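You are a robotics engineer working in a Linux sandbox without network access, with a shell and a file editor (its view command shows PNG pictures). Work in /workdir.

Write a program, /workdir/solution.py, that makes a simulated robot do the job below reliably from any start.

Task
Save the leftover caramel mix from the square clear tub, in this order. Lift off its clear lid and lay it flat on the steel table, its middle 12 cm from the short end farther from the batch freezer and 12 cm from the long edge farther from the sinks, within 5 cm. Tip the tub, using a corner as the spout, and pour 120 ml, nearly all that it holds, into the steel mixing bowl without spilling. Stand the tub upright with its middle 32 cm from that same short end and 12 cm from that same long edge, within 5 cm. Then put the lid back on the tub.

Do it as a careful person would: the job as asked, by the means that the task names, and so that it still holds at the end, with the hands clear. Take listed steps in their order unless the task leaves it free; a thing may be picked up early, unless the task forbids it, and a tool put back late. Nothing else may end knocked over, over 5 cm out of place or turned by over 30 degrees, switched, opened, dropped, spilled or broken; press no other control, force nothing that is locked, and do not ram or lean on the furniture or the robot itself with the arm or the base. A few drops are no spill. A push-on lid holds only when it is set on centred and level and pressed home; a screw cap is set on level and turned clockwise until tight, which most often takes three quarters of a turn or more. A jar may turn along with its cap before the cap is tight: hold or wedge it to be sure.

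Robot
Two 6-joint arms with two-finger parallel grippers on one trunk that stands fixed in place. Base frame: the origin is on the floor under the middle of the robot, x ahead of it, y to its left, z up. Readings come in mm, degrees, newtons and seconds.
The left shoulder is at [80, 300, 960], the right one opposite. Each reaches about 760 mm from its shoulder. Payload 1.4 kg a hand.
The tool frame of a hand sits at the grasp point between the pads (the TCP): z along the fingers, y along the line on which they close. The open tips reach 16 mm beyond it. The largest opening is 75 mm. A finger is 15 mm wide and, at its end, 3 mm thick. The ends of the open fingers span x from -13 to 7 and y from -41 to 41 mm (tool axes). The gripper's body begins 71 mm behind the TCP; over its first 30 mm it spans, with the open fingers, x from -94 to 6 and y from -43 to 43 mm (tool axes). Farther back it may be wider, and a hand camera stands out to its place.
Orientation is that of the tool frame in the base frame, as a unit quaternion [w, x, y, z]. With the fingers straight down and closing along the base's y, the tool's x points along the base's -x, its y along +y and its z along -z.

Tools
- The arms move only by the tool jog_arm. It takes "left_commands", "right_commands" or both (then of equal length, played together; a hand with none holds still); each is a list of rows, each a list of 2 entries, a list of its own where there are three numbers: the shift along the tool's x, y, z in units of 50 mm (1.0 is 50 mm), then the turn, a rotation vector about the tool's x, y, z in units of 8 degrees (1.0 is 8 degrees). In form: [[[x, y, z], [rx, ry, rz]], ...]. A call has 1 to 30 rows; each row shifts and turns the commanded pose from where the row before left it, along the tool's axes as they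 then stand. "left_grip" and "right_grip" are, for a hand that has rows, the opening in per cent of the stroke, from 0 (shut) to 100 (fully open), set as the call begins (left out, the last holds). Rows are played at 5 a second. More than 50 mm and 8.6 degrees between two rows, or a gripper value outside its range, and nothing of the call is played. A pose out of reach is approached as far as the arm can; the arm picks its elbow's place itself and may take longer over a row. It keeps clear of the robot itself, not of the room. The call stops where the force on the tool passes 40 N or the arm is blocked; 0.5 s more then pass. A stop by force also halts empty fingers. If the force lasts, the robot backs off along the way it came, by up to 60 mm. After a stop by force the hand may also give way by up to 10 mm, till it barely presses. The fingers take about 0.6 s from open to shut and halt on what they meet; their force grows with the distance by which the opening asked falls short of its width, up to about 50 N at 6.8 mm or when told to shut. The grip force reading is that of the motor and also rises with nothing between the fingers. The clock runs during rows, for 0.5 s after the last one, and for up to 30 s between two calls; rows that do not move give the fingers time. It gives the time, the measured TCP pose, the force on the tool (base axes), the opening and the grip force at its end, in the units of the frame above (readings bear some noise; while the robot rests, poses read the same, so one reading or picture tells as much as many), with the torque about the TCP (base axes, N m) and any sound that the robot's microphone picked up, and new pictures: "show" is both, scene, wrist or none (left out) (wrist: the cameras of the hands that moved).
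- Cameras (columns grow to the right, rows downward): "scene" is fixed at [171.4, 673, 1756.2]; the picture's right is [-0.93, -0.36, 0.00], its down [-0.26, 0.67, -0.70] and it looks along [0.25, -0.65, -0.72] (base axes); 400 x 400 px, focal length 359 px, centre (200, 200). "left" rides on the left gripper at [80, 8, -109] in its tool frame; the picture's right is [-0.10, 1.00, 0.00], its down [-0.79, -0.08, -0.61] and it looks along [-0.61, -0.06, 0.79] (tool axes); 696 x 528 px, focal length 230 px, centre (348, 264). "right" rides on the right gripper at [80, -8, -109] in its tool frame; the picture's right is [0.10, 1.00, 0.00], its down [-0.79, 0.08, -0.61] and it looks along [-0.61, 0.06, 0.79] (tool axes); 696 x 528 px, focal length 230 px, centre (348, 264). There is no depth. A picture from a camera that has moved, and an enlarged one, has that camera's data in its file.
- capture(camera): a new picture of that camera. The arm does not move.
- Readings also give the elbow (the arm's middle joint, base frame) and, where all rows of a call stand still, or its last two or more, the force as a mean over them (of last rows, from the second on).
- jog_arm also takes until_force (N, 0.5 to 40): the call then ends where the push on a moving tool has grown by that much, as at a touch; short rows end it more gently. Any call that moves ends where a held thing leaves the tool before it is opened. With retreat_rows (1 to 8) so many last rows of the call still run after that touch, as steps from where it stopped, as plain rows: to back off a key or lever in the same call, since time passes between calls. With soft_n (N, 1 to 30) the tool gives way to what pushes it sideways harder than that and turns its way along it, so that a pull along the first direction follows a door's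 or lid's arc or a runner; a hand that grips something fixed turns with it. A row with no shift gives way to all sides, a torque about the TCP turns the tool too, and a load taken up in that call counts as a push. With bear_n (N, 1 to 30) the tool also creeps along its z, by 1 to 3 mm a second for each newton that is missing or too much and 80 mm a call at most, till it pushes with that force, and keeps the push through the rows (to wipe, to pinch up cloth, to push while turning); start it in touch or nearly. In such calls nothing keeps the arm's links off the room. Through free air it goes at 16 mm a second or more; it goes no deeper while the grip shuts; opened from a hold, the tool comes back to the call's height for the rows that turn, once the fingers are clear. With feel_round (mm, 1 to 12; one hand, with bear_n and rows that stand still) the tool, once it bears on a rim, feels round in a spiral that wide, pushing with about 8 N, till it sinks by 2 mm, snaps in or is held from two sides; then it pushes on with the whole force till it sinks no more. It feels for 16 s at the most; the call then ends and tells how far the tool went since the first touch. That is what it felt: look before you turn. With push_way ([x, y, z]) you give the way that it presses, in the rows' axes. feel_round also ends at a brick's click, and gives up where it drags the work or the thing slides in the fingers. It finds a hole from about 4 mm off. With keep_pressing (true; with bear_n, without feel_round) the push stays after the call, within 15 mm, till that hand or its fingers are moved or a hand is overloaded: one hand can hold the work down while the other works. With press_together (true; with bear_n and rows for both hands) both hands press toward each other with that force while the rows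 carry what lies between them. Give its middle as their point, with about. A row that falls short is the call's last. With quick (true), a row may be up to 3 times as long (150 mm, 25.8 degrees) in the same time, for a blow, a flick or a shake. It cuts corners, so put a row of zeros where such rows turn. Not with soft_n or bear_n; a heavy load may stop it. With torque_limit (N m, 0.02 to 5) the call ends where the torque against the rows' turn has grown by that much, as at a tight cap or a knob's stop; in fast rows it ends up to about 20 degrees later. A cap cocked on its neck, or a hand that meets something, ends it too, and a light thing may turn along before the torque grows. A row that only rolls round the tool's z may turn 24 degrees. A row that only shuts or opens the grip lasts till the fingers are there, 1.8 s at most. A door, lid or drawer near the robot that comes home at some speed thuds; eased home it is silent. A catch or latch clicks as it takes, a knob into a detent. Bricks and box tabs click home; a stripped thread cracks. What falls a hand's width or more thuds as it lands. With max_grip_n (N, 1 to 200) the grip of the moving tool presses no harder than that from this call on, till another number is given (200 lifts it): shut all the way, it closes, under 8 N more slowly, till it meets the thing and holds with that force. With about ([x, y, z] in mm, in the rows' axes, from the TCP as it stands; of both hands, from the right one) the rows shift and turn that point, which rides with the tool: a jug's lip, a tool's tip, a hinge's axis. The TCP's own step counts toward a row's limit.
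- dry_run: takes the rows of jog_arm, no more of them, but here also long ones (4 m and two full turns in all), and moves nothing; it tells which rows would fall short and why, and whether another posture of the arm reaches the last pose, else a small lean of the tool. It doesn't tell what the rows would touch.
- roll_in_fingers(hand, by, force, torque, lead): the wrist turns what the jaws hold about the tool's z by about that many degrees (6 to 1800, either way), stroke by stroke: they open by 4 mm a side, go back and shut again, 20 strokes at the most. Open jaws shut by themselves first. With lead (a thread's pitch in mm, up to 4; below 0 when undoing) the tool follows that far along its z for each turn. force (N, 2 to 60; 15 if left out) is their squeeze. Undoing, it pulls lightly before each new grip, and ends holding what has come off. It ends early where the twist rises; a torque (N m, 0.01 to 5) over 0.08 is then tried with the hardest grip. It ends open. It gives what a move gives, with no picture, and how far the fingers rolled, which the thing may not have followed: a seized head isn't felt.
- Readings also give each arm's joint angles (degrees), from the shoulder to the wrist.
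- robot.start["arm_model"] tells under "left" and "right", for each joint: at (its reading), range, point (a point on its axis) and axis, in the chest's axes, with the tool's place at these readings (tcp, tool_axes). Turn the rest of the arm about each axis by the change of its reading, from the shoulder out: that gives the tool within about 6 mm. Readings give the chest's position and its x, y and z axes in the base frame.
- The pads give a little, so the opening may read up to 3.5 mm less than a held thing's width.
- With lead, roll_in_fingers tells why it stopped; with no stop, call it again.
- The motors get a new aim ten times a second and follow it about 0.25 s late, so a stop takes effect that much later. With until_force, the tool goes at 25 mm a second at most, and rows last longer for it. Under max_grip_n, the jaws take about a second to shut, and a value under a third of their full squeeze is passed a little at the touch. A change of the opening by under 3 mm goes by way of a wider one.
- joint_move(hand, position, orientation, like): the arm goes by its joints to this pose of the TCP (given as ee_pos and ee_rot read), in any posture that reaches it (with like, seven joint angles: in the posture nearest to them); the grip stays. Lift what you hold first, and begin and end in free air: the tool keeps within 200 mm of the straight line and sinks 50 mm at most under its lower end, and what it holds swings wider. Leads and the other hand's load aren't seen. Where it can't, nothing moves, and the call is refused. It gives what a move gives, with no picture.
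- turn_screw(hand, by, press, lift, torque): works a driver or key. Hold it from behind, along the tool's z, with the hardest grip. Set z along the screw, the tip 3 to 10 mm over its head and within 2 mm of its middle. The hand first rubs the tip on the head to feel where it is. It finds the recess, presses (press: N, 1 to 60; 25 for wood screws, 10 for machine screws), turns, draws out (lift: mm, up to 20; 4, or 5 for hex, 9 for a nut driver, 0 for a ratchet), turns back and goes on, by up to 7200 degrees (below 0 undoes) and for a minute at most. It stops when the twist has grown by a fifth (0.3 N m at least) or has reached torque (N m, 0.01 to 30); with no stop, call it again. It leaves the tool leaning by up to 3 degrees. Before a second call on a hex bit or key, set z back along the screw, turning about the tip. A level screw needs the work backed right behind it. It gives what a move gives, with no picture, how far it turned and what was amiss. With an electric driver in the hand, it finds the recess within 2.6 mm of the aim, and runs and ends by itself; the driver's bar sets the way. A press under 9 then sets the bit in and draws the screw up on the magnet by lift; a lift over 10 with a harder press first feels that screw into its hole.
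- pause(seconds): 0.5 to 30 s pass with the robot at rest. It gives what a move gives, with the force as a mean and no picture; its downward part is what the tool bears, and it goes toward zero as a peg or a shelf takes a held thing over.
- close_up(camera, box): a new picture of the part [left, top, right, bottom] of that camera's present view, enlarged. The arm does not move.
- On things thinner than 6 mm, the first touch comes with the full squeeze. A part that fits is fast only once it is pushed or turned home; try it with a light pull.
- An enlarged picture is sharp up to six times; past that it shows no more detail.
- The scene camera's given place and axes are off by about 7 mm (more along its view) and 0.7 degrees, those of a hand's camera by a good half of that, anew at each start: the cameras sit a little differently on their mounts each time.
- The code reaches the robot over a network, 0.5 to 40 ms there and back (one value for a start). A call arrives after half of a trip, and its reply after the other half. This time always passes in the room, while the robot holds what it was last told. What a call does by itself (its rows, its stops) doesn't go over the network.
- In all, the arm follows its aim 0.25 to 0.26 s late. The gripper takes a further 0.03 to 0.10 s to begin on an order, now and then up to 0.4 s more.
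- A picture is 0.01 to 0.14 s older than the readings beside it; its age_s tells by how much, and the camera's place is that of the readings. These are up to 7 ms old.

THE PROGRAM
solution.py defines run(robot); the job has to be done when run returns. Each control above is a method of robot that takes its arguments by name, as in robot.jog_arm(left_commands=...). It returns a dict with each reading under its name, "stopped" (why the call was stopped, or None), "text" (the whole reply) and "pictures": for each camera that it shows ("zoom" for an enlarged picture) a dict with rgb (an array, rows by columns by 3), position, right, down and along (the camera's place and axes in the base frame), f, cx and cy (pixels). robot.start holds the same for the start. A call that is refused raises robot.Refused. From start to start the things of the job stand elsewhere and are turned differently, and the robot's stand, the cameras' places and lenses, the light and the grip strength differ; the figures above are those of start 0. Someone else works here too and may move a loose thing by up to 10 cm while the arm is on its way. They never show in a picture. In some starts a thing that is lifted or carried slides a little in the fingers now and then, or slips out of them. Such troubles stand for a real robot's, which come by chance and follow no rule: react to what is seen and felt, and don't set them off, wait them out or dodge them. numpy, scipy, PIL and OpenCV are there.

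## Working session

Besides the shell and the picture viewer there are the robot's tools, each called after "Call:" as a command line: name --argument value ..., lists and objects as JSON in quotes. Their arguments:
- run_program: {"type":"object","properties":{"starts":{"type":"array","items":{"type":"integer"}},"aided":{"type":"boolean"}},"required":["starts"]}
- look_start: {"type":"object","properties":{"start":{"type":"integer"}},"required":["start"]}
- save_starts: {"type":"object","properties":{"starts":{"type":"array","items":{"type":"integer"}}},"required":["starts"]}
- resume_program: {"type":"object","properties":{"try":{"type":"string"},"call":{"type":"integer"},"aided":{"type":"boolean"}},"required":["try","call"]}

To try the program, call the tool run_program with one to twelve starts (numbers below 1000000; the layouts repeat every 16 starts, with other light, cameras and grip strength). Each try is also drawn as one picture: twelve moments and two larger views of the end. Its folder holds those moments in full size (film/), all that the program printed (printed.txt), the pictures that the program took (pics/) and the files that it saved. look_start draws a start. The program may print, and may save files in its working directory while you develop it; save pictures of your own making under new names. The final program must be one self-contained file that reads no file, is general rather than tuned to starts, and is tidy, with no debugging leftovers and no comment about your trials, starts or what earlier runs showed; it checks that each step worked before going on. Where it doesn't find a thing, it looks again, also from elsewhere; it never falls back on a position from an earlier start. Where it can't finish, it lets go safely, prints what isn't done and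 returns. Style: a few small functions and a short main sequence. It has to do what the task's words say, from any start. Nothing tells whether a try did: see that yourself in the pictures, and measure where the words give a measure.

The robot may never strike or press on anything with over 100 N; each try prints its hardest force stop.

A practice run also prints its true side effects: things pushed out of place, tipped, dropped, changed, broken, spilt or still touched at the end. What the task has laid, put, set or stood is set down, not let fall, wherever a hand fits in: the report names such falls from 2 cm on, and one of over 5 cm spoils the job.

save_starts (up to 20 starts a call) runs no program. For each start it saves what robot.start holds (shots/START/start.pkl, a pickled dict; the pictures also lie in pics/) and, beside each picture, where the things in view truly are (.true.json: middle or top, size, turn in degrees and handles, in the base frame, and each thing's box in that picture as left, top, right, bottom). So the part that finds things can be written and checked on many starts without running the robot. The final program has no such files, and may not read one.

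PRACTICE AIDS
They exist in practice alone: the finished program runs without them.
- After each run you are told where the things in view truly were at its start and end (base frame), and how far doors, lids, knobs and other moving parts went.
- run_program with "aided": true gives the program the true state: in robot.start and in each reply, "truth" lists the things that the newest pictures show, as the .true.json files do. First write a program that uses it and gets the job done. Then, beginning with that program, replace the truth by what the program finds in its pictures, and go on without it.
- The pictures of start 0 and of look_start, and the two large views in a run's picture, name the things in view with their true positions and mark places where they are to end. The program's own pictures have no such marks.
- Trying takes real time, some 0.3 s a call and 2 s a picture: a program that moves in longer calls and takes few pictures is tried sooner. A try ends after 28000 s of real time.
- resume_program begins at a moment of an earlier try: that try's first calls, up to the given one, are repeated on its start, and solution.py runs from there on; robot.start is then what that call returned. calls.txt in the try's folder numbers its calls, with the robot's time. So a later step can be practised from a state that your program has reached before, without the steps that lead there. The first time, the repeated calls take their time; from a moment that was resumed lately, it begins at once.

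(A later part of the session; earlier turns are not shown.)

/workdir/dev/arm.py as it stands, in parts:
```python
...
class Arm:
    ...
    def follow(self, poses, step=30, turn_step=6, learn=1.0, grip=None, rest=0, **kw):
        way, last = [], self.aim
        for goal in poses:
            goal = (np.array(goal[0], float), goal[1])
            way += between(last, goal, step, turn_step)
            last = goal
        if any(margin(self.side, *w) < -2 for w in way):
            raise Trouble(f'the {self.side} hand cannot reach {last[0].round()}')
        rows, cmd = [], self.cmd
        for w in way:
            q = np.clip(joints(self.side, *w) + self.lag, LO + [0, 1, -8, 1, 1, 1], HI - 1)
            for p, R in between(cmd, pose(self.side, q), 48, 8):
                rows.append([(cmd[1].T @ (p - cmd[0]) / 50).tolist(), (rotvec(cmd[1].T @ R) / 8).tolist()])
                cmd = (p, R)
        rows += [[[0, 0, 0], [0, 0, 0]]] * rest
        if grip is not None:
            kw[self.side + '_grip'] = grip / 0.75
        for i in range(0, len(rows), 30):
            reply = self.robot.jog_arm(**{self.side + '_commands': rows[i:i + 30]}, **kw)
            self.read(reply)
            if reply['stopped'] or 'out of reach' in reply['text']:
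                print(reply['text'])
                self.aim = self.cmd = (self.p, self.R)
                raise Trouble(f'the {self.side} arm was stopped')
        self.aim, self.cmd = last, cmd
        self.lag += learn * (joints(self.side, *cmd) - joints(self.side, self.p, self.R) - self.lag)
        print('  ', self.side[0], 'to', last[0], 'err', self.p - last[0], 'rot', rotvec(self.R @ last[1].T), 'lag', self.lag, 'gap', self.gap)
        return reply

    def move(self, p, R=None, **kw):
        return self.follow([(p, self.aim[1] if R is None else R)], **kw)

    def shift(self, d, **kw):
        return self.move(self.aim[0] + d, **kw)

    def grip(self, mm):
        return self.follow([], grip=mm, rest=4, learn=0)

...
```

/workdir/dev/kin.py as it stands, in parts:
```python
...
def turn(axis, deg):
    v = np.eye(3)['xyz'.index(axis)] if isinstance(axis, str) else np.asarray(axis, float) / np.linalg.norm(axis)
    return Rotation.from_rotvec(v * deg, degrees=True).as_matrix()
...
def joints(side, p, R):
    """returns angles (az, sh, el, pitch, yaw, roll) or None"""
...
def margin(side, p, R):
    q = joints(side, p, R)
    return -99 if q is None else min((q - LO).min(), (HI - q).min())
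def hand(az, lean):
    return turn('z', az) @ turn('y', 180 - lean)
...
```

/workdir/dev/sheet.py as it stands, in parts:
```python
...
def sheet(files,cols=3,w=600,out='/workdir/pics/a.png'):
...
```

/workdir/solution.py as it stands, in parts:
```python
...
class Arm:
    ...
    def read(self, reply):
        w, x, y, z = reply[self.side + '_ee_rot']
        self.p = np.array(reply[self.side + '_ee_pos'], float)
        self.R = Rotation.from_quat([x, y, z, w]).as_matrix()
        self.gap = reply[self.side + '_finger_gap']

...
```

Call:
run_program --starts '[0,8,1,5]' --aided true

```text
start 0: the program ran to its end; ended at 131 s after 135 calls; force stops 0; side effects: none; picture: runs/009_start0/film.png
truly, at the start (base frame, mm): pan lid middle [514.0, 12.0, 996.0], turned -8.0 degrees; prep table front edge top [504.0, -135.0, 890.0], turned -90.0 degrees; clear tub middle [514.0, 12.0, 940.0], turned -9.0 degrees; steel mixing bowl middle [530.0, -240.0, 952.0], turned -90.0 degrees; ice cream scoop middle [675.0, 260.0, 903.0], turned -86.0 degrees
truly, at the end (base frame, mm): pan lid middle [513.0, 113.0, 996.0], turned 5.0 degrees; prep table front edge top [504.0, -135.0, 890.0], turned -90.0 degrees; clear tub middle [511.0, 112.0, 940.0], turned 5.0 degrees; steel mixing bowl middle [530.0, -240.0, 952.0], turned -90.0 degrees
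to [496. 300. 951.] err [-6.8 -0.5 -4.9] rot [-0.3  1.6 -0.1] lag [ 0.1 -0.5 -1.3  0.2 -0.2 -0. ] gap 17.2
lid2lift pan lid [481.0, 299.0, 936.0] y0.0 t4 | clear tub [506.0, 113.0, 940.0] y6.0 t0 | steel mixing bowl [530.0, -240.0, 952.0] y-90.0 t0
   l to [ 496.  300. 1055.] err [-0.4  1.   1.6] rot [-0.1 -0.   0.1] lag [-0.1 -0.5 -1.1 -0.2 -0.4 -0. ] gap 17.2
lid2up pan lid [487.0, 300.0, 1046.0] y0.0 t2 | clear tub [506.0, 113.0, 940.0] y6.0 t0 | steel mixing bowl [530.0, -240.0, 952.0] y-90.0 t0
   l to [ 514.4  114.9 1055. ] err [-1.  -0.5  7.3] rot [-0.3 -0.9 -0.6] lag [-0.1  0.4 -1.1  0.1 -0.7 -0.5] gap 17.2
lidFcarry pan lid [505.0, 113.0, 1050.0] y6.0 t2 | clear tub [506.0, 113.0, 940.0] y6.0 t0 | steel mixing bowl [530.0, -240.0, 952.0] y-90.0 t0
   l to [ 514.4  114.4 1053.3] err [ 0.  -0.1  3.6] rot [-0.3 -0.4  0.2] lag [-0.   0.6 -0.8 -0.  -0.6 -0.3] gap 17.2
   l to [ 514.4  114.4 1028.3] err [ 0.  -0.5 -3.4] rot [0.5 1.  0.2] lag [ 0.  -0.5  0.6 -1.5 -0.5 -0.1] gap 17.2
lidFhover pan lid [506.0, 113.0, 1013.0] y6.0 t4 | clear tub [506.0, 113.0, 940.0] y6.0 t0 | steel mixing bowl [530.0, -240.0, 952.0] y-90.0 t0
   l to [ 514.4  114.4 1005.3] err [ 4.2 -1.1  5.2] rot [-0.3 -1.6  0.4] lag [ 0.  -0.5  0.6 -1.5 -0.5 -0.1] gap 17.2
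lidFdown pan lid [511.0, 112.0, 998.0] y7.0 t1 | clear tub [510.0, 112.0, 940.0] y7.0 t0 | steel mixing bowl [530.0, -240.0, 952.0] y-90.0 t0
   l to [ 514.4  114.4 1005.3] err [ 4.3 -1.   5.2] rot [-0.3 -1.6  0.4] lag [ 0.  -0.5  0.6 -1.5 -0.5 -0.1] gap 25.2
   l to [ 514.4  114.4 1001.3] err [ 6.6 -2.   7.3] rot [-0.7 -2.5  0.5] lag [ 0.  -0.5  0.6 -1.5 -0.5 -0.1] gap 25.2
   l to [ 514.4  114.4 1001.3] err [8.4 0.8 7.4] rot [-0.7 -2.5  0.5] lag [ 0.  -0.5  0.6 -1.5 -0.5 -0.1] gap 25.2
jiggled pan lid [513.0, 111.0, 996.0] y5.0 t0 | clear tub [511.0, 112.0, 940.0] y5.0 t0 | steel mixing bowl [530.0, -240.0, 952.0] y-90.0 t0
   l to [ 514.4  114.4 1001.3] err [9.9 1.5 7.7] rot [-0.7 -2.8  0.6] lag [ 0.  -0.5  0.6 -1.5 -0.5 -0.1] gap 50.5
   l to [ 514.4  114.4 1051.3] err [2.5 1.3 5.8] rot [-0.5 -1.9  0.3] lag [-0.1  0.7 -0.8  0.7 -0.1 -0.2] gap 50.5
   l to [ 414.5  152.2 1152.2] err [ 3.5 -2.9 -7.8] rot [0.5 1.  0.5] lag [ 0.3 -0.5 -0.9  0.8  0.5  0.5] gap 50.5
endview pan lid [513.0, 113.0, 996.0] y5.0 t0 | clear tub [511.0, 112.0, 940.0] y5.0 t0 | steel mixing bowl [530.0, -240.0, 952.0] y-90.0 t0
   l to [ 232.9  330.5 1000. ] err [-1.6 -0.5  6.8] rot [-0.1 -0.2 -0.4] lag [ 0.1 -0.3  0.6 -0.7  0.1  0.1] gap 50.5

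start 8: the program ran to its end; ended at 53 s after 61 calls; force stops 0; side effects: none; picture: runs/009_start8/film.png
truly, at the start (base frame, mm): pan lid middle [614.0, 4.0, 996.0], turned 91.0 degrees; prep table front edge top [604.0, -135.0, 890.0], turned -90.0 degrees; clear tub middle [614.0, 4.0, 940.0], turned 91.0 degrees; steel mixing bowl middle [595.0, -320.0, 952.0], turned -87.0 degrees; ice cream scoop middle [775.0, 260.0, 903.0], turned -86.0 degrees
truly, at the end (base frame, mm): pan lid middle [596.0, 302.0, 899.0], turned -179.0 degrees; prep table front edge top [604.0, -135.0, 890.0], turned -90.0 degrees; clear tub middle [650.0, -61.0, 940.0], turned 121.0 degrees; steel mixing bowl middle [595.0, -320.0, 952.0], turned -87.0 degrees; whisk middle [900.0, -80.0, 917.0], turned -87.0 degrees; funnel middle [900.0, 180.0, 952.0], turned -90.0 degrees; ice cream scoop middle [775.0, 260.0, 903.0], turned -86.0 degrees
truly, parts that move: kitchen scale tare button slides from 0 (shut) to 2 (open) mm: -0 at the start, -0 to -0 on the way, -0 at the end
-3.2 -2.3] rot [ 0.1 -0.2  0.2] lag [ 0.3  0.7 -0.2  0.4  0.5  0.1] gap 42.1
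   r to [ 651.   -71.9 1029. ] err [-0.2  0.6  1.1] rot [-0.2  0.2 -0.1] lag [ 0.2  0.6  0.5 -0.5  0.2  0.2] gap 42.1
tub1over pan lid [596.0, 302.0, 899.0] y-179.0 t0 | clear tub [612.0, -2.0, 940.0] y117.0 t0 | steel mixing bowl [595.0, -320.0, 952.0] y-87.0 t0
   r to [651.  -71.9 982. ] err [-0.8  0.4  0.5] rot [-0.2  0.2 -0.1] lag [ 0.   0.6  0.7 -1.  -0.   0.3] gap 42.1
   r to [651.  -71.9 974. ] err [1.9 0.3 3.2] rot [ 0.4 -0.9 -0.1] lag [ 0.   0.6  0.7 -1.  -0.   0.3] gap 42.1
tub1in pan lid [596.0, 302.0, 899.0] y-179.0 t0 | clear tub [613.0, -2.0, 940.0] y117.0 t0 | steel mixing bowl [595.0, -320.0, 952.0] y-87.0 t0
   r to [651.  -71.9 974. ] err [1.4 3.4 5.2] rot [ 2.8 -0.1 -0.7] lag [ 0.   0.6  0.7 -1.  -0.   0.3] gap 17.5
tub1grip pan lid [596.0, 302.0, 899.0] y-179.0 t0 | clear tub [613.0, -3.0, 941.0] y117.0 t1 | steel mixing bowl [595.0, -320.0, 952.0] y-87.0 t0
   r to [651.  -71.9 994. ] err [  0.5   2.9 -10. ] rot [ 2.6  0.9 -0.6] lag [ 0.2 -0.1 -0.7  1.4  0.6 -2.5] gap 16.9
   r to [ 651.   -71.9 1014. ] err [ -1.6  -0.7 -19.6] rot [-1.5  1.7  0.3] lag [ 0.1 -1.3 -1.5  1.2  0.5 -1.7] gap 16.5
   r to [ 651.   -71.9 1044. ] err [ -9.6  -7.  -30.7] rot [-4.6  4.9  0.2] lag [-0.1 -2.5 -1.5 -4.  -0.7  0.8] gap 16.4
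   r to [ 651.   -71.9 1074. ] err [-0.9  1.6 -3.4] rot [ 0.  -0.1  0.5] lag [-0.2 -2.2 -2.8 -2.9 -0.4  1. ] gap 18.8
tub1lift pan lid [596.0, 302.0, 899.0] y-179.0 t0 | clear tub [630.0, -33.0, 970.0] y113.0 t31 | steel mixing bowl [595.0, -320.0, 952.0] y-87.0 t0
time_s: 52.9
left_ee_pos: [235.1, 331.0, 1005.7]
left_ee_rot: [0.227, -0.087, 0.97, 0.021]
left_contact_force: [0.6, -0.5, 0.4]
left_moment: [0.01, 0.01, -0.02]
left_finger_gap: 50.1
left_grasp_force: 0.1
left_joint angles: [-9.9, -35.4, 0.0, 124.1, 64.9, 90.3, 0.4]
left_elbow: [-71.0, 277.3, 1173.5]
right_ee_pos: [650.1, -72.9, 1178.1]
right_ee_rot: [0.603, -0.187, 0.763, 0.137]
right_contact_force: [1.5, 1.2, 1.1]
right_moment: [-0.01, -0.03, -0.01]
right_finger_gap: 0.0
right_grasp_force: 38.4
right_joint angles: [19.4, 37.9, 0.0, 40.2, 25.5, 82.9, -2.7]
right_elbow: [231.7, -237.4, 1167.5]
right joints allow a turn about the tool's z of: [120.0, -110.0]
chest position: [-0.1, -0.0, 960.1]
chest axes: [[1.0, 0.0, 0.0], [0.0, 1.0, 0.0], [0.0, 0.0, 1.0]]
stopped in row 2 (right hand): the held thing left the tool; the commanded pose is now the measured one
TROUBLE the right arm was stopped

start 1: the program ran to its end; ended at 53 s after 60 calls; force stops 0; side effects: gastro tub is still touched; picture: runs/009_start1/film.png
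truly, at the start (base frame, mm): pan lid middle [594.0, 71.0, 996.0], turned -178.0 degrees; prep table front edge top [654.0, -85.0, 890.0], turned -90.0 degrees; clear tub middle [594.0, 71.0, 940.0], turned -178.0 degrees; steel mixing bowl middle [639.0, -260.0, 952.0], turned -83.0 degrees; ice cream scoop middle [825.0, 310.0, 903.0], turned -86.0 degrees
truly, at the end (base frame, mm): pan lid middle [644.0, 349.0, 899.0], turned 179.0 degrees; prep table front edge top [654.0, -85.0, 890.0], turned -90.0 degrees; clear tub middle [592.0, 66.0, 1031.0], turned -179.0 degrees; steel mixing bowl middle [639.0, -260.0, 952.0], turned -83.0 degrees; whisk middle [950.0, -30.0, 917.0], turned -87.0 degrees; ice cream scoop middle [825.0, 310.0, 903.0], turned -86.0 degrees
0] y179.0 t0 | clear tub [592.0, 70.0, 940.0] y-179.0 t0 | steel mixing bowl [639.0, -260.0, 952.0] y-83.0 t0
   r to [ 480.1   -7.8 1111.1] err [-2.1 -0.1 -0. ] rot [-0.3  0.7  0. ] lag [-0.   0.6 -0.4 -0.4 -0.1 -0.2] gap 42.4
tub1view pan lid [644.0, 349.0, 899.0] y179.0 t0 | clear tub [592.0, 70.0, 940.0] y-179.0 t0 | steel mixing bowl [639.0, -260.0, 952.0] y-83.0 t0
tub grasp (1.0, 67) (np.float64(13.85552998261005), -99, np.float64(1.410613630609749))
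   r to [ 548.1   -3.8 1064. ] err [ 2.1 -0.   4.8] rot [ 0.4 -0.3  0.3] lag [ 0.2  0.6  0.4 -0.6  0.5  0.1] gap 42.4
tub1near pan lid [644.0, 349.0, 899.0] y179.0 t0 | clear tub [592.0, 70.0, 940.0] y-179.0 t0 | steel mixing bowl [639.0, -260.0, 952.0] y-83.0 t0
tub grasp (1.0, 67) (np.float64(13.85552998261005), -99, np.float64(1.410613630609749))
   r to [ 603.3   -2.8 1059. ] err [-2.   3.5 -1.5] rot [ 0.2 -0.3 -0.3] lag [-0.3  0.7 -0.3  0.2 -0.3 -0.3] gap 42.4
   r to [ 603.3   -2.8 1029. ] err [ 0.4 -0.4 -3.4] rot [-0.4  0.4 -0.2] lag [-0.3  0.2  0.1 -0.3 -0.5 -0.3] gap 42.4
tub1over pan lid [644.0, 349.0, 899.0] y179.0 t0 | clear tub [592.0, 70.0, 940.0] y-179.0 t0 | steel mixing bowl [639.0, -260.0, 952.0] y-83.0 t0
   r to [603.3  -2.8 982. ] err [-0.2 -0.4  5.6] rot [ 0.4 -0.3  0.2] lag [-0.2  0.9  0.  -0.4 -0.1 -0.3] gap 42.4
   r to [603.3  -2.8 974. ] err [0.8 0.1 0.7] rot [0.1 0.  0.3] lag [-0.2  0.9  0.  -0.4 -0.1 -0.3] gap 42.4
tub1in pan lid [644.0, 349.0, 899.0] y179.0 t0 | clear tub [592.0, 70.0, 940.0] y-179.0 t0 | steel mixing bowl [639.0, -260.0, 952.0] y-83.0 t0
   r to [603.3  -2.8 974. ] err [2.  1.7 2.6] rot [ 1.2 -0.3 -0.1] lag [-0.2  0.9  0.  -0.4 -0.1 -0.3] gap 16.7
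tub1grip pan lid [644.0, 349.0, 899.0] y179.0 t0 | clear tub [594.0, 74.0, 941.0] y-179.0 t1 | steel mixing bowl [639.0, -260.0, 952.0] y-83.0 t0
   r to [603.3  -2.8 994. ] err [  0.8   1.1 -13.2] rot [0.5 0.7 0.1] lag [-0.  -0.  -1.   0.9  0.5 -1. ] gap 16.6
   r to [ 603.3   -2.8 1014. ] err [ -4.2  -2.2 -23.4] rot [-2.2  2.8  0.4] lag [-0.  -1.2 -1.9 -0.3  0.8 -0.6] gap 16.6
   r to [ 603.3   -2.8 1044. ] err [ -7.3  -8.6 -25.7] rot [-4.8  4.4  0.1] lag [ 0.  -2.5 -2.1 -4.5  0.3  0.9] gap 17.0
   r to [ 603.3   -2.8 1074. ] err [-0.1 -1.6 -0.8] rot [-0.6  0.1 -0. ] lag [ 0.1 -2.5 -2.2 -4.6  0.1  1.3] gap 17.0
tub1lift pan lid [644.0, 349.0, 899.0] y179.0 t0 | clear tub [592.0, 66.0, 1031.0] y-179.0 t5 | steel mixing bowl [639.0, -260.0, 952.0] y-83.0 t0
TROUBLE the right hand cannot reach [ 603.   -3. 1119.]

start 5: the program ran to its end; ended at 131 s after 135 calls; force stops 0; side effects: none; picture: runs/009_start5/film.png
truly, at the start (base frame, mm): pan lid middle [558.0, 53.0, 996.0], turned 4.0 degrees; prep table front edge top [454.0, -135.0, 890.0], turned -90.0 degrees; clear tub middle [558.0, 53.0, 940.0], turned 4.0 degrees; steel mixing bowl middle [439.0, -251.0, 952.0], turned -7.0 degrees; ice cream scoop middle [625.0, 260.0, 903.0], turned -86.0 degrees
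truly, at the end (base frame, mm): pan lid middle [462.0, 96.0, 996.0], turned -9.0 degrees; prep table front edge top [454.0, -135.0, 890.0], turned -90.0 degrees; clear tub middle [461.0, 98.0, 940.0], turned -9.0 degrees; steel mixing bowl middle [439.0, -251.0, 952.0], turned -7.0 degrees; ice cream scoop middle [625.0, 260.0, 903.0], turned -86.0 degrees
truly, parts that move: kitchen scale tare button slides from 0 (shut) to 2 (open) mm: -0 at the start, -0 to -0 on the way, -0 at the end
300. 951.] err [-2.2  0.1 -3.3] rot [-0.1  0.3  0.2] lag [-0.1 -0.9 -1.3  0.5 -0.3  0.2] gap 17.0
lid2lift pan lid [438.0, 301.0, 939.0] y0.0 t2 | clear tub [454.0, 103.0, 940.0] y-10.0 t0 | steel mixing bowl [439.0, -251.0, 952.0] y-7.0 t0
   l to [ 448.  300. 1055.] err [-0.6  0.1  3.7] rot [ 0.1 -0.2  0. ] lag [-0.1 -0.7 -0.7 -0.1 -0.1  0.2] gap 17.0
lid2up pan lid [440.0, 301.0, 1050.0] y0.0 t2 | clear tub [454.0, 103.0, 940.0] y-10.0 t0 | steel mixing bowl [439.0, -251.0, 952.0] y-7.0 t0
   l to [ 461.1  100.8 1055. ] err [-0.5  2.3  4.7] rot [-0.5 -0.9 -0.4] lag [-0.4  0.5 -1.6  0.8 -0.6 -0.4] gap 17.0
lidFcarry pan lid [454.0, 103.0, 1052.0] y-11.0 t1 | clear tub [454.0, 103.0, 940.0] y-10.0 t0 | steel mixing bowl [439.0, -251.0, 952.0] y-7.0 t0
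   l to [ 460.6  103.2 1048.7] err [-0.2 -0.2  3. ] rot [ 0.1  0.  -0. ] lag [-0.3  0.3 -0.7 -0.1 -0.5 -0.4] gap 17.0
   l to [ 460.6  103.2 1023.7] err [-0.8 -0.7 -1.2] rot [0.5 0.8 0.1] lag [-0.1 -0.4  0.3 -1.4 -0.2 -0.2] gap 17.0
lidFhover pan lid [453.0, 102.0, 1015.0] y-9.0 t2 | clear tub [454.0, 103.0, 940.0] y-10.0 t0 | steel mixing bowl [439.0, -251.0, 952.0] y-7.0 t0
   l to [ 460.6  103.2 1000.7] err [ 4.7 -1.7  4.1] rot [-0.5 -1.4  0.3] lag [-0.1 -0.4  0.3 -1.4 -0.2 -0.2] gap 17.0
lidFdown pan lid [458.0, 100.0, 997.0] y-9.0 t1 | clear tub [457.0, 100.0, 940.0] y-9.0 t0 | steel mixing bowl [439.0, -251.0, 952.0] y-7.0 t0
   l to [ 460.6  103.2 1000.7] err [ 4.9 -1.4  4.2] rot [-0.4 -1.4  0.3] lag [-0.1 -0.4  0.3 -1.4 -0.2 -0.2] gap 25.1
   l to [460.6 103.2 996.7] err [ 5.9 -1.9  6.7] rot [-0.8 -1.7  0.4] lag [-0.1 -0.4  0.3 -1.4 -0.2 -0.2] gap 25.1
   l to [460.6 103.2 996.7] err [ 8.8 -2.9  6.7] rot [-1.3 -2.   0.1] lag [-0.1 -0.4  0.3 -1.4 -0.2 -0.2] gap 25.1
jiggled pan lid [462.0, 96.0, 996.0] y-9.0 t0 | clear tub [461.0, 98.0, 940.0] y-9.0 t0 | steel mixing bowl [439.0, -251.0, 952.0] y-7.0 t0
   l to [460.6 103.2 996.7] err [ 9.2 -3.   6.9] rot [-1.4 -2.   0. ] lag [-0.1 -0.4  0.3 -1.4 -0.2 -0.2] gap 50.2
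   l to [ 460.6  103.2 1046.7] err [ 3.6 -0.6 -3.1] rot [-0.6 -0.6 -0.1] lag [-0.4 -0.3 -0.9  0.6 -0.6 -0.3] gap 50.2
   l to [ 367.6  145.  1152.2] err [ 0.7 -1.  -0.2] rot [ 0.3 -0.2  0.5] lag [ 0.  -0.5 -0.8  0.7  0.2  0.3] gap 50.2
endview pan lid [462.0, 96.0, 996.0] y-9.0 t0 | clear tub [461.0, 98.0, 940.0] y-9.0 t0 | steel mixing bowl [439.0, -251.0, 952.0] y-7.0 t0
   l to [ 232.9  330.5 1000. ] err [-2.4 -0.1  5.2] rot [-0.1 -0.3 -0.4] lag [-0.4 -0.   0.2 -0.5 -0.2 -0.4] gap 50.2
```

```bash
cd /workdir; grep -v "^  " runs/009_start8/printed.txt | grep -v "^left\|^right\|^chest" | cut -c1-140 | sed 's/| steel.*//'; ls -la runs/009_start8/ runs/009_start0/; cat > dev/data.py <<'EOF'
import pickle,glob,numpy as np
def load(run):
    return pickle.load(open(glob.glob(f'/workdir/runs/{run}/data.pkl')[0],'rb'))
def project(p,X):
    d=np.asarray(X,float)-p['position']; z=d@p['along']
    return np.stack([p['cx']+p['f']*(d@p['right'])/z,p['cy']+p['f']*(d@p['down'])/z],-1)
EOF
cd dev; python3 -c "
from data import *; from sheet import sheet
D={d['tag']:d for d in load('009_start8')}
sheet([D[k]['pic']['rgb'] for k in ['lid0grip_h','tub1in_h','tub1grip_h','tub1lift_h']]+[load('009_start0')[i]['pic']['rgb'] for i,d in enumerate(load('009_start0')) if d['tag'] in ('tub1grip_h','tub1lift_h')],3,620)"
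```

```text
parkL pan lid [614.0, 4.0, 996.0] y91.0 t0 | clear tub [614.0, 4.0, 940.0] y91.0 t0 
parkR pan lid [614.0, 4.0, 996.0] y91.0 t0 | clear tub [614.0, 4.0, 940.0] y91.0 t0 
lid0view pan lid [614.0, 4.0, 996.0] y91.0 t0 | clear tub [614.0, 4.0, 940.0] y91.0 t0 
lid grasp -64.0 65 91.0
lid0near pan lid [614.0, 4.0, 996.0] y91.0 t0 | clear tub [614.0, 4.0, 940.0] y91.0 t0 
lid grasp -64.0 65 91.0
lid0over pan lid [614.0, 4.0, 996.0] y91.0 t0 | clear tub [614.0, 4.0, 940.0] y91.0 t0 
lid0grip pan lid [613.0, -3.0, 996.0] y117.0 t0 | clear tub [614.0, -3.0, 940.0] y116.0 t0 
lid0lift pan lid [610.0, -2.0, 1040.0] y116.0 t2 | clear tub [612.0, -2.0, 940.0] y117.0 t0 
lidTcarry pan lid [591.0, 302.0, 1045.0] y179.0 t5 | clear tub [612.0, -2.0, 940.0] y117.0 t0 
lidThover pan lid [594.0, 302.0, 920.0] y-179.0 t4 | clear tub [612.0, -2.0, 940.0] y117.0 t0 
lidTdown pan lid [596.0, 302.0, 905.0] y-179.0 t4 | clear tub [612.0, -2.0, 940.0] y117.0 t0 
bowlview pan lid [596.0, 302.0, 899.0] y-179.0 t0 | clear tub [612.0, -2.0, 940.0] y117.0 t0 
tub1view pan lid [596.0, 302.0, 899.0] y-179.0 t0 | clear tub [612.0, -2.0, 940.0] y117.0 t0 
tub grasp (27.0, 67) (np.float64(20.27903015319847), np.float64(32.259019848712235), np.float64(28.634309814031823))
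tub1near pan lid [596.0, 302.0, 899.0] y-179.0 t0 | clear tub [612.0, -2.0, 940.0] y117.0 t0 
tub grasp (27.0, 67) (np.float64(20.27903015319847), np.float64(32.259019848712235), np.float64(28.634309814031823))
tub1over pan lid [596.0, 302.0, 899.0] y-179.0 t0 | clear tub [612.0, -2.0, 940.0] y117.0 t0 
tub1in pan lid [596.0, 302.0, 899.0] y-179.0 t0 | clear tub [613.0, -2.0, 940.0] y117.0 t0 
tub1grip pan lid [596.0, 302.0, 899.0] y-179.0 t0 | clear tub [613.0, -3.0, 941.0] y117.0 t1 
tub1lift pan lid [596.0, 302.0, 899.0] y-179.0 t0 | clear tub [630.0, -33.0, 970.0] y113.0 t31 
time_s: 52.9
stopped in row 2 (right hand): the held thing left the tool; the commanded pose is now the measured one
TROUBLE the right arm was stopped
runs/009_start0/:
total 57516
drwxr-xr-x  4 agent agent     4096 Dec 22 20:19 .
drwxr-xr-x 14 agent agent     4096 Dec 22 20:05 ..
-rw-r--r--  1 agent agent     2496 Jan  1  1970 calls.txt
-rw-r--r--  1 agent agent 57524592 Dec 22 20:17 data.pkl
drwxr-xr-x  2 agent agent     4096 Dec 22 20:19 film
-rw-r--r--  1 agent agent  1312247 Jan  1  1970 film.png
drwxr-xr-x  2 agent agent     4096 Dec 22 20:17 pics
-rw-r--r--  1 agent agent    14155 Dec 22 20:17 printed.txt
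-rw-r--r--  1 agent agent    13724 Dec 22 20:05 solution.py

runs/009_start8/:
total 25336
drwxr-xr-x  4 agent agent     4096 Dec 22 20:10 .
drwxr-xr-x 14 agent agent     4096 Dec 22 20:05 ..
-rw-r--r--  1 agent agent     1087 Jan  1  1970 calls.txt
-rw-r--r--  1 agent agent 24827326 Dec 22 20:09 data.pkl
drwxr-xr-x  2 agent agent     4096 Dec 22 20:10 film
-rw-r--r--  1 agent agent  1066614 Jan  1  1970 film.png
drwxr-xr-x  2 agent agent     4096 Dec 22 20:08 pics
-rw-r--r--  1 agent agent     7220 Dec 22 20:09 printed.txt
-rw-r--r--  1 agent agent    13724 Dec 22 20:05 solution.py
```

View /workdir/pics/a.png

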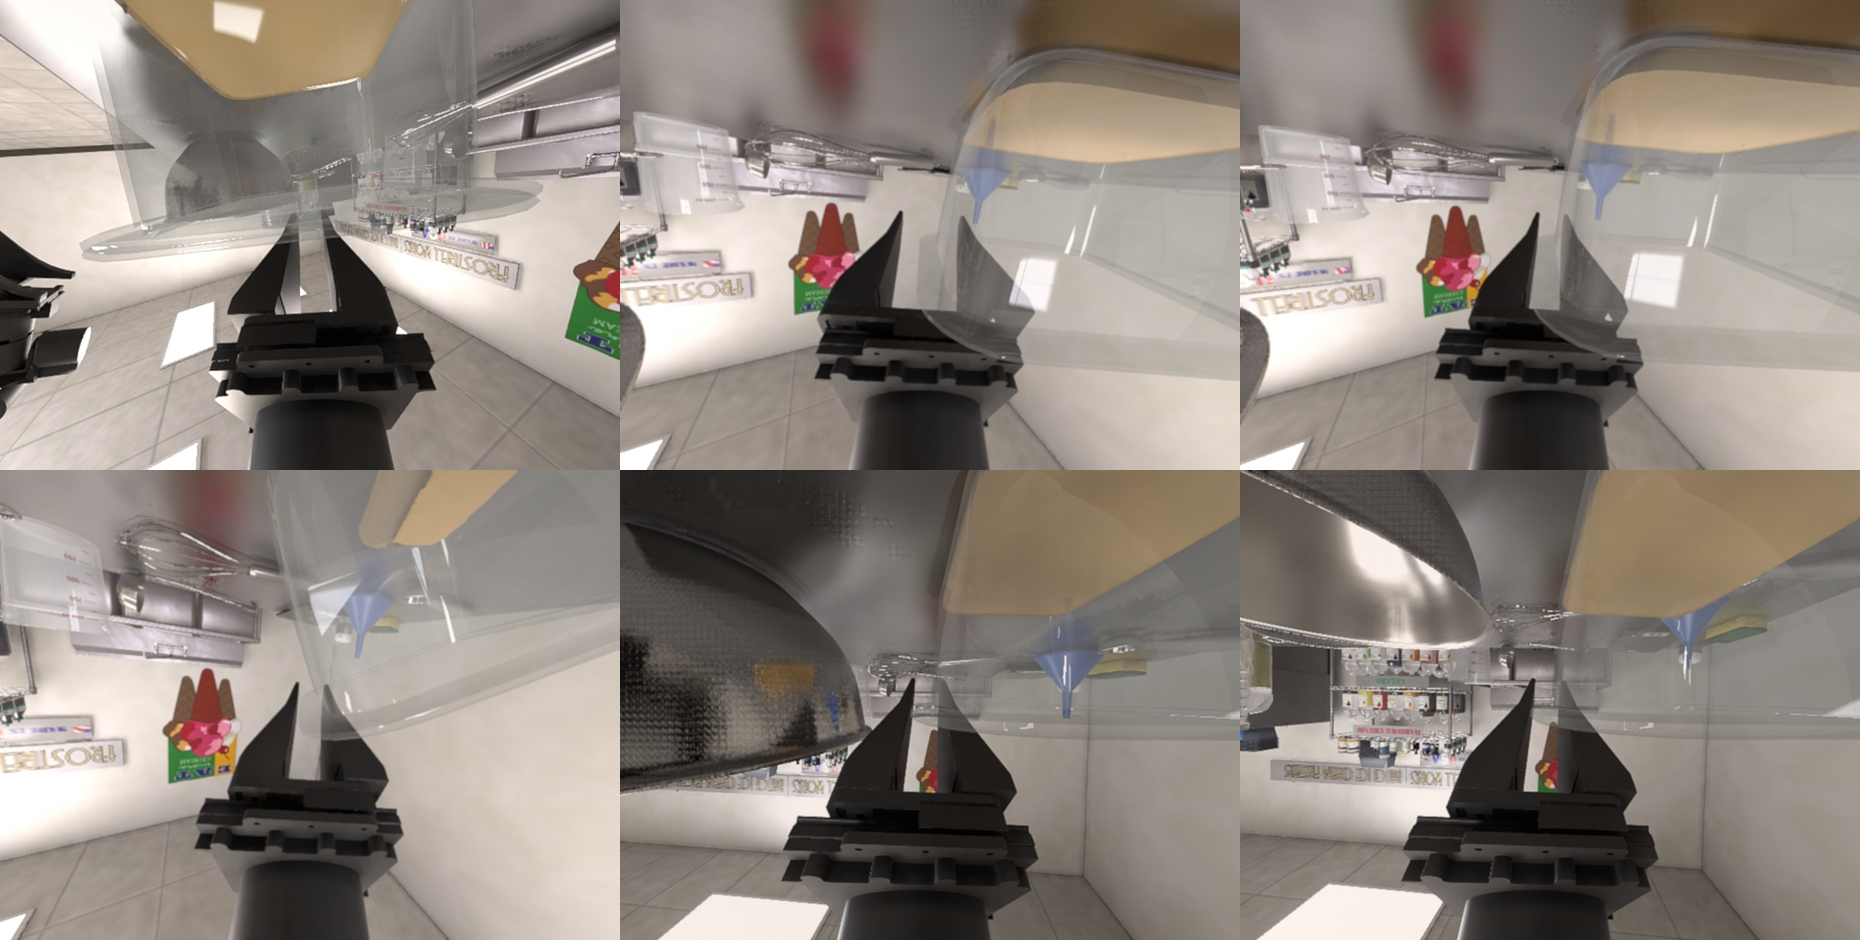

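```bash
cd /workdir; sed -i "s/^        print('  ', self.side\[0\]/        log('  ', self.side[0]/; s/                print(reply\['text'\])/                log(reply['text'])/" dev/arm.py
cat >> dev/kin.py <<'EOF'
np.set_printoptions(precision=1, suppress=True, linewidth=170)
def log(*a):
    with open('log.txt', 'a') as f: print(*a, file=f)
EOF
grep -n "tub1view\|tub1near" runs/009_start0/printed.txt | cut -c1-60; sed -n 36,50p runs/009_start0/calls.txt | tr '\n' ';'
cat dev/kin.py dev/arm.py > solution.py; cat >> solution.py <<'EOF'
def thing(r,name): return next(x for x in r['truth'] if x['name']==name)
def run(robot):
    A=Arm(robot,'right')
    def st(tag):
        r=robot.capture(camera='scene'); t=thing(r,'clear tub')
        print(tag,'in hand',A.R.T@(np.array(t['centre'])-A.p),'tilt',t['tilt'],'low',t['foot_top_z'][0],'gap',A.gap,r.get('right_grasp_force'))
        return t
    for lean,depth,du,roll in [(64,16,10,0),(64,25,20,0),(52,28,5,0),(60,20,12,20)]:
        t=st('start'); T=turn('z',(t['yaw']+45)%90-45); c=np.array(t['centre'])
        R=T@turn('x',roll)@hand(0,lean); p=c+T@[du,-73+depth*np.tan(np.radians(roll)),50-depth]
        A.move(p+[0,0,90],R,grip=42,max_grip_n=200); A.move(p+[0,0,50],step=10); A.move(p+[0,0,8],step=10); A.move(p,learn=0)
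        A.grip(0); st(f'== {lean} {depth} {du} {roll}')
        for dz in (12,24,24,24): A.move(p+[0,0,dz],step=10)
        st('  lifted')
        for n in (30,22,16,11):
            try: A.follow([],rest=6,grip=0,max_grip_n=n,learn=0)
            except Trouble: print('  lost at',n); break
            if st(f'  {n}N')['foot_top_z'][0]<892: break
        for dz in (10,0,-5): A.move(p+[0,0,dz],step=8,learn=0.5)
        A.follow([],grip=42,rest=4,max_grip_n=200,learn=0); A.aim=(A.p,A.R); A.lag=joints('right',*A.cmd)-joints('right',A.p,A.R)
        A.shift([0,0,30],step=8); A.shift([0,0,50],step=10)
EOF
```

```text
35:tub1view pan lid [496.0, 300.0, 899.0] y0.0 t0 | clear tu
38:tub1near pan lid [496.0, 300.0, 899.0] y0.0 t0 | clear tu
36 26.4 s capture;37 27.9 s jog_arm;38 29.6 s jog_arm;39 32.5 s jog_arm;40 34.8 s jog_arm;41 34.9 s capture;42 37.4 s jog_arm;43 37.4 s capture;44 37.5 s close_up;45 37.5 s close_up;46 39.7 s jog_arm;47 39.7 s capture;48 40.7 s jog_arm;49 41.8 s jog_arm;50 41.8 s capture;
```

Call:
resume_program --try "runs/009_start0" --call 46 --aided true

```text
start 0: the program ran to its end; ended at 114 s after 80 calls; force stops 0; side effects: none; picture: runs/010_start0/film.png
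truly, at the start (base frame, mm): pan lid middle [514.0, 12.0, 996.0], turned -8.0 degrees; prep table front edge top [504.0, -135.0, 890.0], turned -90.0 degrees; clear tub middle [514.0, 12.0, 940.0], turned -9.0 degrees; steel mixing bowl middle [530.0, -240.0, 952.0], turned -90.0 degrees; ice cream scoop middle [675.0, 260.0, 903.0], turned -86.0 degrees
truly, at the end (base frame, mm): pan lid middle [496.0, 300.0, 899.0], turned 0.0 degrees; prep table front edge top [504.0, -135.0, 890.0], turned -90.0 degrees; clear tub middle [521.0, -8.0, 940.0], turned -11.0 degrees; steel mixing bowl middle [530.0, -240.0, 952.0], turned -90.0 degrees; whisk middle [800.0, -80.0, 917.0], turned -87.0 degrees; ice cream scoop middle [675.0, 260.0, 903.0], turned -86.0 degrees; funnel middle [800.0, 180.0, 952.0], turned -90.0 degrees
start in hand [ 82.9  69.7 110.4] tilt 0 low 890.0 gap 42.1 None
== 64 16 10 0 in hand [34.7 74.9  4.6] tilt 0 low 890.0 gap 16.9 None
  lifted in hand [37.9 72.8  5.4] tilt 4 low 889.0 gap 16.8 None
  30N in hand [38.2 72.9  5.5] tilt 4 low 888.0 gap 16.9 None
start in hand [139.6  51.4  32. ] tilt 0 low 890.0 gap 42.0 None
== 64 25 20 0 in hand [32.3 74.4 -7.8] tilt 0 low 890.0 gap 16.6 None
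  lifted in hand [35.1 72.8 -5.8] tilt 4 low 889.0 gap 16.2 None
  30N in hand [35.8 71.3 -3.1] tilt 5 low 888.0 gap 16.6 None
start in hand [126.7  55.   28.4] tilt 0 low 890.0 gap 41.8 None
== 52 28 5 0 in hand [19.5 74.8  9.9] tilt 0 low 890.0 gap 16.3 None
  lifted in hand [24.5 72.1 12.5] tilt 6 low 888.0 gap 15.8 None
  30N in hand [24.5 70.4 13.9] tilt 7 low 887.0 gap 15.8 None
start in hand [112.6  53.4  60.6] tilt 0 low 890.0 gap 41.9 None
== 60 20 12 20 in hand [68.3 42.6 13.7] tilt 0 low 890.0 gap 0.0 None
  lifted in hand [62.9 45.2 23.9] tilt 0 low 890.0 gap 0.0 None
  30N in hand [62.9 45.1 24. ] tilt 0 low 890.0 gap 0.0 None
```

```bash
cd /workdir; python3 - <<'EOF'
s=open('solution.py').read()
s=s.replace("A.move(p+[0,0,90],R,grip=42,max_grip_n=200); A.move(p+[0,0,50],step=10); A.move(p+[0,0,8],step=10); A.move(p,learn=0)","up=T@turn('x',roll)@[0,0,1]; A.move(p+up*90,R,grip=42,max_grip_n=200); A.move(p+up*50,step=10); A.move(p+up*8,step=10); A.move(p,learn=0)")
s=s.replace("for dz in (12,24,24,24)","for dz in (20,40,45,45,45)").replace("for dz in (10,0,-5)","for dz in (25,10,0,-5)").replace("<892: break","<891: break")
s=s.replace("[(64,16,10,0),(64,25,20,0),(52,28,5,0),(60,20,12,20)]","[(64,16,10,0),(64,25,20,0),(60,20,12,18),(52,28,5,0)]")
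s=s.replace("A.shift([0,0,30],step=8); A.shift([0,0,50],step=10)","A.shift(up*30,step=8); A.shift(up*50,step=10)")
open('solution.py','w').write(s)
EOF
```

```text
(no output)
```

Call:
resume_program --try "runs/009_start0" --call 46 --aided true

```text
start 0: the program ran to its end; ended at 124 s after 90 calls; force stops 0; side effects: mixing bowl was pushed out of place; picture: runs/011_start0/film.png
truly, at the start (base frame, mm): pan lid middle [514.0, 12.0, 996.0], turned -8.0 degrees; prep table front edge top [504.0, -135.0, 890.0], turned -90.0 degrees; clear tub middle [514.0, 12.0, 940.0], turned -9.0 degrees; steel mixing bowl middle [530.0, -240.0, 952.0], turned -90.0 degrees; ice cream scoop middle [675.0, 260.0, 903.0], turned -86.0 degrees
truly, at the end (base frame, mm): pan lid middle [496.0, 300.0, 899.0], turned 0.0 degrees; prep table front edge top [504.0, -135.0, 890.0], turned -90.0 degrees; clear tub middle [556.0, -65.0, 940.0], turned -27.0 degrees; steel mixing bowl middle [495.0, -298.0, 952.0], turned -91.0 degrees; whisk middle [800.0, -80.0, 917.0], turned -87.0 degrees; sieve middle [735.0, -440.0, 936.0], turned 90.0 degrees; funnel middle [800.0, 180.0, 952.0], turned -90.0 degrees; ice cream scoop middle [675.0, 260.0, 903.0], turned -86.0 degrees
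start in hand [ 82.9  69.7 110.4] tilt 0 low 890.0 gap 42.1 None
== 64 16 10 0 in hand [34.7 74.9  4.6] tilt 0 low 890.0 gap 16.9 None
  lifted in hand [37.7 74.3  5.3] tilt 1 low 933.0 gap 16.8 None
  30N in hand [38.1 74.2  5.2] tilt 2 low 933.0 gap 16.9 None
  22N in hand [62.4 37.6 16.5] tilt 30 low 879.0 gap 15.6 None
start in hand [97.8 59.8 44.2] tilt 0 low 890.0 gap 42.4 None
== 64 25 20 0 in hand [30.6 73.  -9.2] tilt 0 low 890.0 gap 16.7 None
  lifted in hand [33.9 72.  -6.6] tilt 2 low 931.0 gap 16.3 None
  30N in hand [46.3 51.4 13.9] tilt 23 low 875.0 gap 15.9 None
start in hand [100.9  28.2  43.5] tilt 13 low 885.0 gap 41.9 None
== 60 20 12 18 in hand [64.6 53.1 28.4] tilt 3 low 888.0 gap 16.9 None
  lifted in hand [73.6 25.3 39.5] tilt 24 low 881.0 gap 14.2 None
  30N in hand [73.4 22.7 40.8] tilt 25 low 881.0 gap 13.9 None
start in hand [115.2  51.2  75.8] tilt 0 low 890.0 gap 42.4 None
== 52 28 5 0 in hand [22.6 73.3 10.9] tilt 0 low 890.0 gap 16.3 None
  lifted in hand [25.6 70.6 13.6] tilt 3 low 925.0 gap 16.0 None
  30N in hand [38.5 51.  24.5] tilt 21 low 884.0 gap 15.9 None
```

```bash
cd /workdir; cat > dev/t3.py <<'EOF'
import json
from kin import *
corn=np.array([[sx*a,sy*b,z] for sx in(-1,1) for sy in (-1,1) for a,b,z in((60,57,0),(80,77,100))])
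def pour_pose(b,psi,th,rel,diag=45,short=15):
    T=turn('z',psi)@turn('y',th)@turn('z',diag)
    S=np.array([74,-67,100.])
    low=((corn-S)@T.T)[:,2].min()
    o=np.array([b[0],b[1],1045-low])-turn('z',psi)@[short,0,0]-T@S
    return o+T@rel[0],T@rel[1]
for i in (0,1,4,6,8,15):
    t={x['name']:x for x in json.load(open(f'../shots/{i}/pics/000_scene.true.json'))['things']}
    c=np.array(t['clear tub']['centre'])-[0,0,50]; y=(t['clear tub']['yaw']+45)%90-45
    b=t['steel mixing bowl']['centre']; e=t['prep table front edge']['top']; goal=np.array([e[0]-4,e[1]+235,890])
    for lean,depth,roll in ((45,40,20),(50,36,22),(55,31,24),(60,26,27),(65,21,30)):
        X=turn('x',roll); rel=(np.array([8,-73,100])+X@[0,0,-depth],X@hand(0,lean))
        T=turn('z',y)
        pick=[margin('right',c+T@rel[0]+[0,0,z],T@rel[1]) for z in (0,80,150)]
        pl=max((min(margin('right',goal+turn('z',a)@rel[0]+[0,0,z],turn('z',a)@rel[1]) for z in (0,60)),a) for a in range(-60,70,10))
        o=[]
        for diag in (45,38):
            po=max((min(margin('right',*pour_pose(b,psi,th,rel,diag)) for th in (30,45,60,80,96)),psi) for psi in range(-180,180,5))
            o.append(f'{po[0]:.0f}@{po[1]} {joints("right",*pour_pose(b,po[1],96,rel,diag))}')
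        print(i,lean,np.round(pick),f'place {pl[0]:.0f}@{pl[1]}',o)
EOF
cd dev; python3 t3.py; cd ..
cat dev/kin.py dev/arm.py > solution.py; cat >> solution.py <<'EOF'
def thing(r,name): return next(x for x in r['truth'] if x['name']==name)
def run(robot):
    A=Arm(robot,'right')
    def st(tag):
        r=robot.capture(camera='right'); t=thing(r,'clear tub')
        print(tag,A.R.T@(np.array(t['centre'])-A.p),'tilt',t['tilt'],'low',t['foot_top_z'][0],'gap',A.gap)
        return t
    def free():
        A.follow([],grip=42,rest=4,max_grip_n=200,learn=0); A.aim=(A.p,A.R); A.lag=joints('right',*A.cmd)-joints('right',A.p,A.R)
    t=st('start'); T=turn('z',(t['yaw']+45)%90-45); p=np.array(t['centre'])+T@[8,-73,34]
    A.move(p+[0,0,90],T@hand(0,60),grip=42); A.move(p+[0,0,40],step=10); A.move(p,step=10,learn=0); A.grip(0); A.shift([-20,70,8],step=10,learn=0.3); A.shift([0,0,-8],learn=0); free(); A.shift([0,0,70],step=10)
    for lean,depth,du,roll in [(55,30,8,24),(64,21,10,29),(48,36,5,20)]:
        t=st('start'); T=turn('z',(t['yaw']+45)%90-45); c=np.array(t['centre'])
        R=T@turn('x',roll)@hand(0,lean); up=T@turn('x',roll)@[0,0,1]; p=c+T@[du,-73,50]-up*depth
        A.move(p+up*100,R,grip=42,max_grip_n=200); A.move(p+up*60,step=10); A.move(p+up*10,step=10); A.move(p,learn=0); st('in')
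        A.grip(0); st(f'== {lean} {depth} {du} {roll}')
        for dz in (20,40,50,50,50): A.move(p+[0,0,dz],step=10)
        st('  lifted')
        for n in (30,22,16,11,7):
            try: A.follow([],rest=6,grip=0,max_grip_n=n,learn=0)
            except Trouble: print('  lost at',n); break
            if st(f'  {n}N')['foot_top_z'][0]<891: break
        for dz in (25,10,0,-5): A.move(p+[0,0,dz],step=8,learn=0.5)
        free(); A.shift(up*30,step=8); A.shift(up*50,step=10)
EOF
```

```text
0 45 [65. 49. 27.] place 38@0 ['17@-70 [-11.6  14.   98.   29.2 -70.7  90.2]', '21@-75 [-10.1  13.   95.5  32.9 -64.5  96.5]']
0 50 [69. 56. 37.] place 46@0 ['22@-70 [-11.8  10.8 100.5  27.2 -65.8  94.1]', '25@-70 [-11.1  15.2  89.4  44.4 -62.9  89. ]']
0 55 [66. 62. 44.] place 53@0 ['23@-65 [-13.1  13.1  94.5  38.8 -64.6  86.3]', '27@-65 [-12.2  17.9  83.   54.7 -60.8  82.2]']
0 60 [63. 63. 52.] place 60@0 ['26@-65 [-13.3   9.8  97.6  35.7 -59.7  91.8]', '30@-65 [-12.3  14.5  86.1  51.3 -56.   87.9]']
0 65 [59. 60. 59.] place 65@10 ['30@-60 [-14.4  11.9  92.5  44.2 -58.2  87.1]', '29@-60 [-13.1  16.8  80.7  58.8 -53.7  83.9]']
1 45 [ 23. -99. -99.] place -99@60 ['7@-75 [-10.5  34.3  71.2  24.6 -66.4 102.1]', '-99@175 [  19.6   50.7   39.2   41.7   59.5 -177.6]']
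1 50 [ 34.  10. -99.] place -99@60 ['19@-70 [-11.5  36.8  63.7  37.4 -65.6  94.7]', '3@-75 [-10.2  37.4  58.4  44.3 -59.4  99.1]']
1 55 [ 42.  24. -99.] place -99@60 ['24@-65 [-12.5  40.6  54.3  50.5 -64.3  87.5]', '14@-75 [-10.1  34.7  60.9  43.9 -54.3 101.2]']
1 60 [50. 34.  8.] place -99@60 ['25@-65 [-12.6  36.2  60.6  45.4 -59.3  92.9]', '21@-70 [-11.   37.6  53.5  53.3 -52.6  97.1]']
1 65 [56. 43. 23.] place -99@60 ['22@-60 [-13.4  39.9  52.   55.5 -57.7  88.5]', '17@-70 [-10.7  34.5  56.8  51.8 -47.3 100.8]']
4 45 [54. 36.  6.] place -99@60 ['19@-85 [-22.1  22.9  87.7  22.  -67.6  99.3]', '23@-85 [-21.7  27.6  75.1  41.5 -65.5  93.5]']
4 50 [61. 45. 22.] place 4@-10 ['21@-80 [-23.2  24.9  81.4  34.6 -66.7  91.4]', '24@-80 [-22.6  30.6  67.4  53.5 -63.6  86.2]']
4 55 [67. 52. 33.] place 19@-10 ['23@-80 [-23.4  22.   84.1  32.9 -61.8  94.6]', '28@-80 [-22.7  27.5  70.5  50.9 -58.7  90. ]']
4 60 [72. 59. 42.] place 30@0 ['28@-75 [-24.5  24.   78.7  42.  -60.4  89.8]', '28@-75 [-23.6  30.1  64.   59.5 -56.6  85.8]']
4 65 [67. 65. 50.] place 39@0 ['29@-70 [-25.4  26.7  72.4  51.  -58.7  85.3]', '27@-75 [-23.5  26.8  67.5  56.5 -51.6  90.8]']
6 45 [55. 58. 42.] place 61@0 ['19@-85 [-22.4 -10.7 125.   18.8 -67.9  98.7]', '22@-85 [-21.8  -6.8 115.9  35.2 -65.5  93.3]']
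6 50 [50. 65. 49.] place 67@10 ['21@-80 [-24.1  -8.7 119.6  31.7 -67.3  89.6]', '24@-80 [-23.2  -4.5 110.5  46.5 -63.9  85.1]']
6 55 [46. 61. 56.] place 66@20 ['25@-80 [-24.5 -11.7 120.6  31.6 -62.5  92.9]', '29@-80 [-23.4  -7.3 111.3  45.7 -59.   89. ]']
6 60 [41. 55. 63.] place 66@30 ['27@-75 [-26.2  -9.6 116.3  40.6 -61.4  87. ]', '31@-75 [-24.7  -5.2 107.   53.3 -57.1  84. ]']
6 65 [37. 51. 59.] place 63@40 ['28@-70 [-27.6  -7.2 111.7  48.8 -59.7  81.6]', '29@-75 [-24.6  -8.1 108.1  52.  -52.1  89.2]']
8 45 [ 30.   0. -99.] place -99@60 ['20@-80 [-18.3  25.4  83.8  25.4 -68.5  97.2]', '21@-80 [-17.8  30.5  70.4  45.3 -66.1  91.2]']
8 50 [ 40.  19. -99.] place 4@-10 ['21@-75 [-19.3  27.7  77.   38.3 -67.4  89.2]', '24@-75 [-18.7  33.8  62.   57.6 -64.1  84. ]']
8 55 [48. 31. -2.] place 19@-10 ['25@-75 [-19.6  24.6  80.2  35.9 -62.5  92.7]', '29@-75 [-18.9  30.5  65.7  54.3 -59.3  88.2]']
8 60 [55. 40. 18.] place 30@0 ['27@-70 [-20.6  26.8  74.4  45.2 -61.1  88. ]', '25@-70 [-19.7  33.4  58.6  63.1 -57.1  84. ]']
8 65 [61. 48. 30.] place 39@0 ['29@-65 [-21.5  29.7  67.7  54.3 -59.2  83.5]', '29@-70 [-19.6  29.9  62.8  59.5 -52.1  89.2]']
15 45 [ 17. -99. -99.] place 38@0 ['17@-70 [-11.6  14.   98.   29.2 -70.7  90.2]', '21@-75 [-10.1  13.   95.5  32.9 -64.5  96.5]']
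15 50 [ 29.   1. -99.] place 46@0 ['22@-70 [-11.8  10.8 100.5  27.2 -65.8  94.1]', '25@-70 [-11.1  15.2  89.4  44.4 -62.9  89. ]']
15 55 [ 39.  19. -99.] place 53@0 ['23@-65 [-13.1  13.1  94.5  38.8 -64.6  86.3]', '27@-65 [-12.2  17.9  83.   54.7 -60.8  82.2]']
15 60 [47. 31.  1.] place 60@0 ['26@-65 [-13.3   9.8  97.6  35.7 -59.7  91.8]', '30@-65 [-12.3  14.5  86.1  51.3 -56.   87.9]']
15 65 [53. 40. 19.] place 65@10 ['30@-60 [-14.4  11.9  92.5  44.2 -58.2  87.1]', '29@-60 [-13.1  16.8  80.7  58.8 -53.7  83.9]']
```

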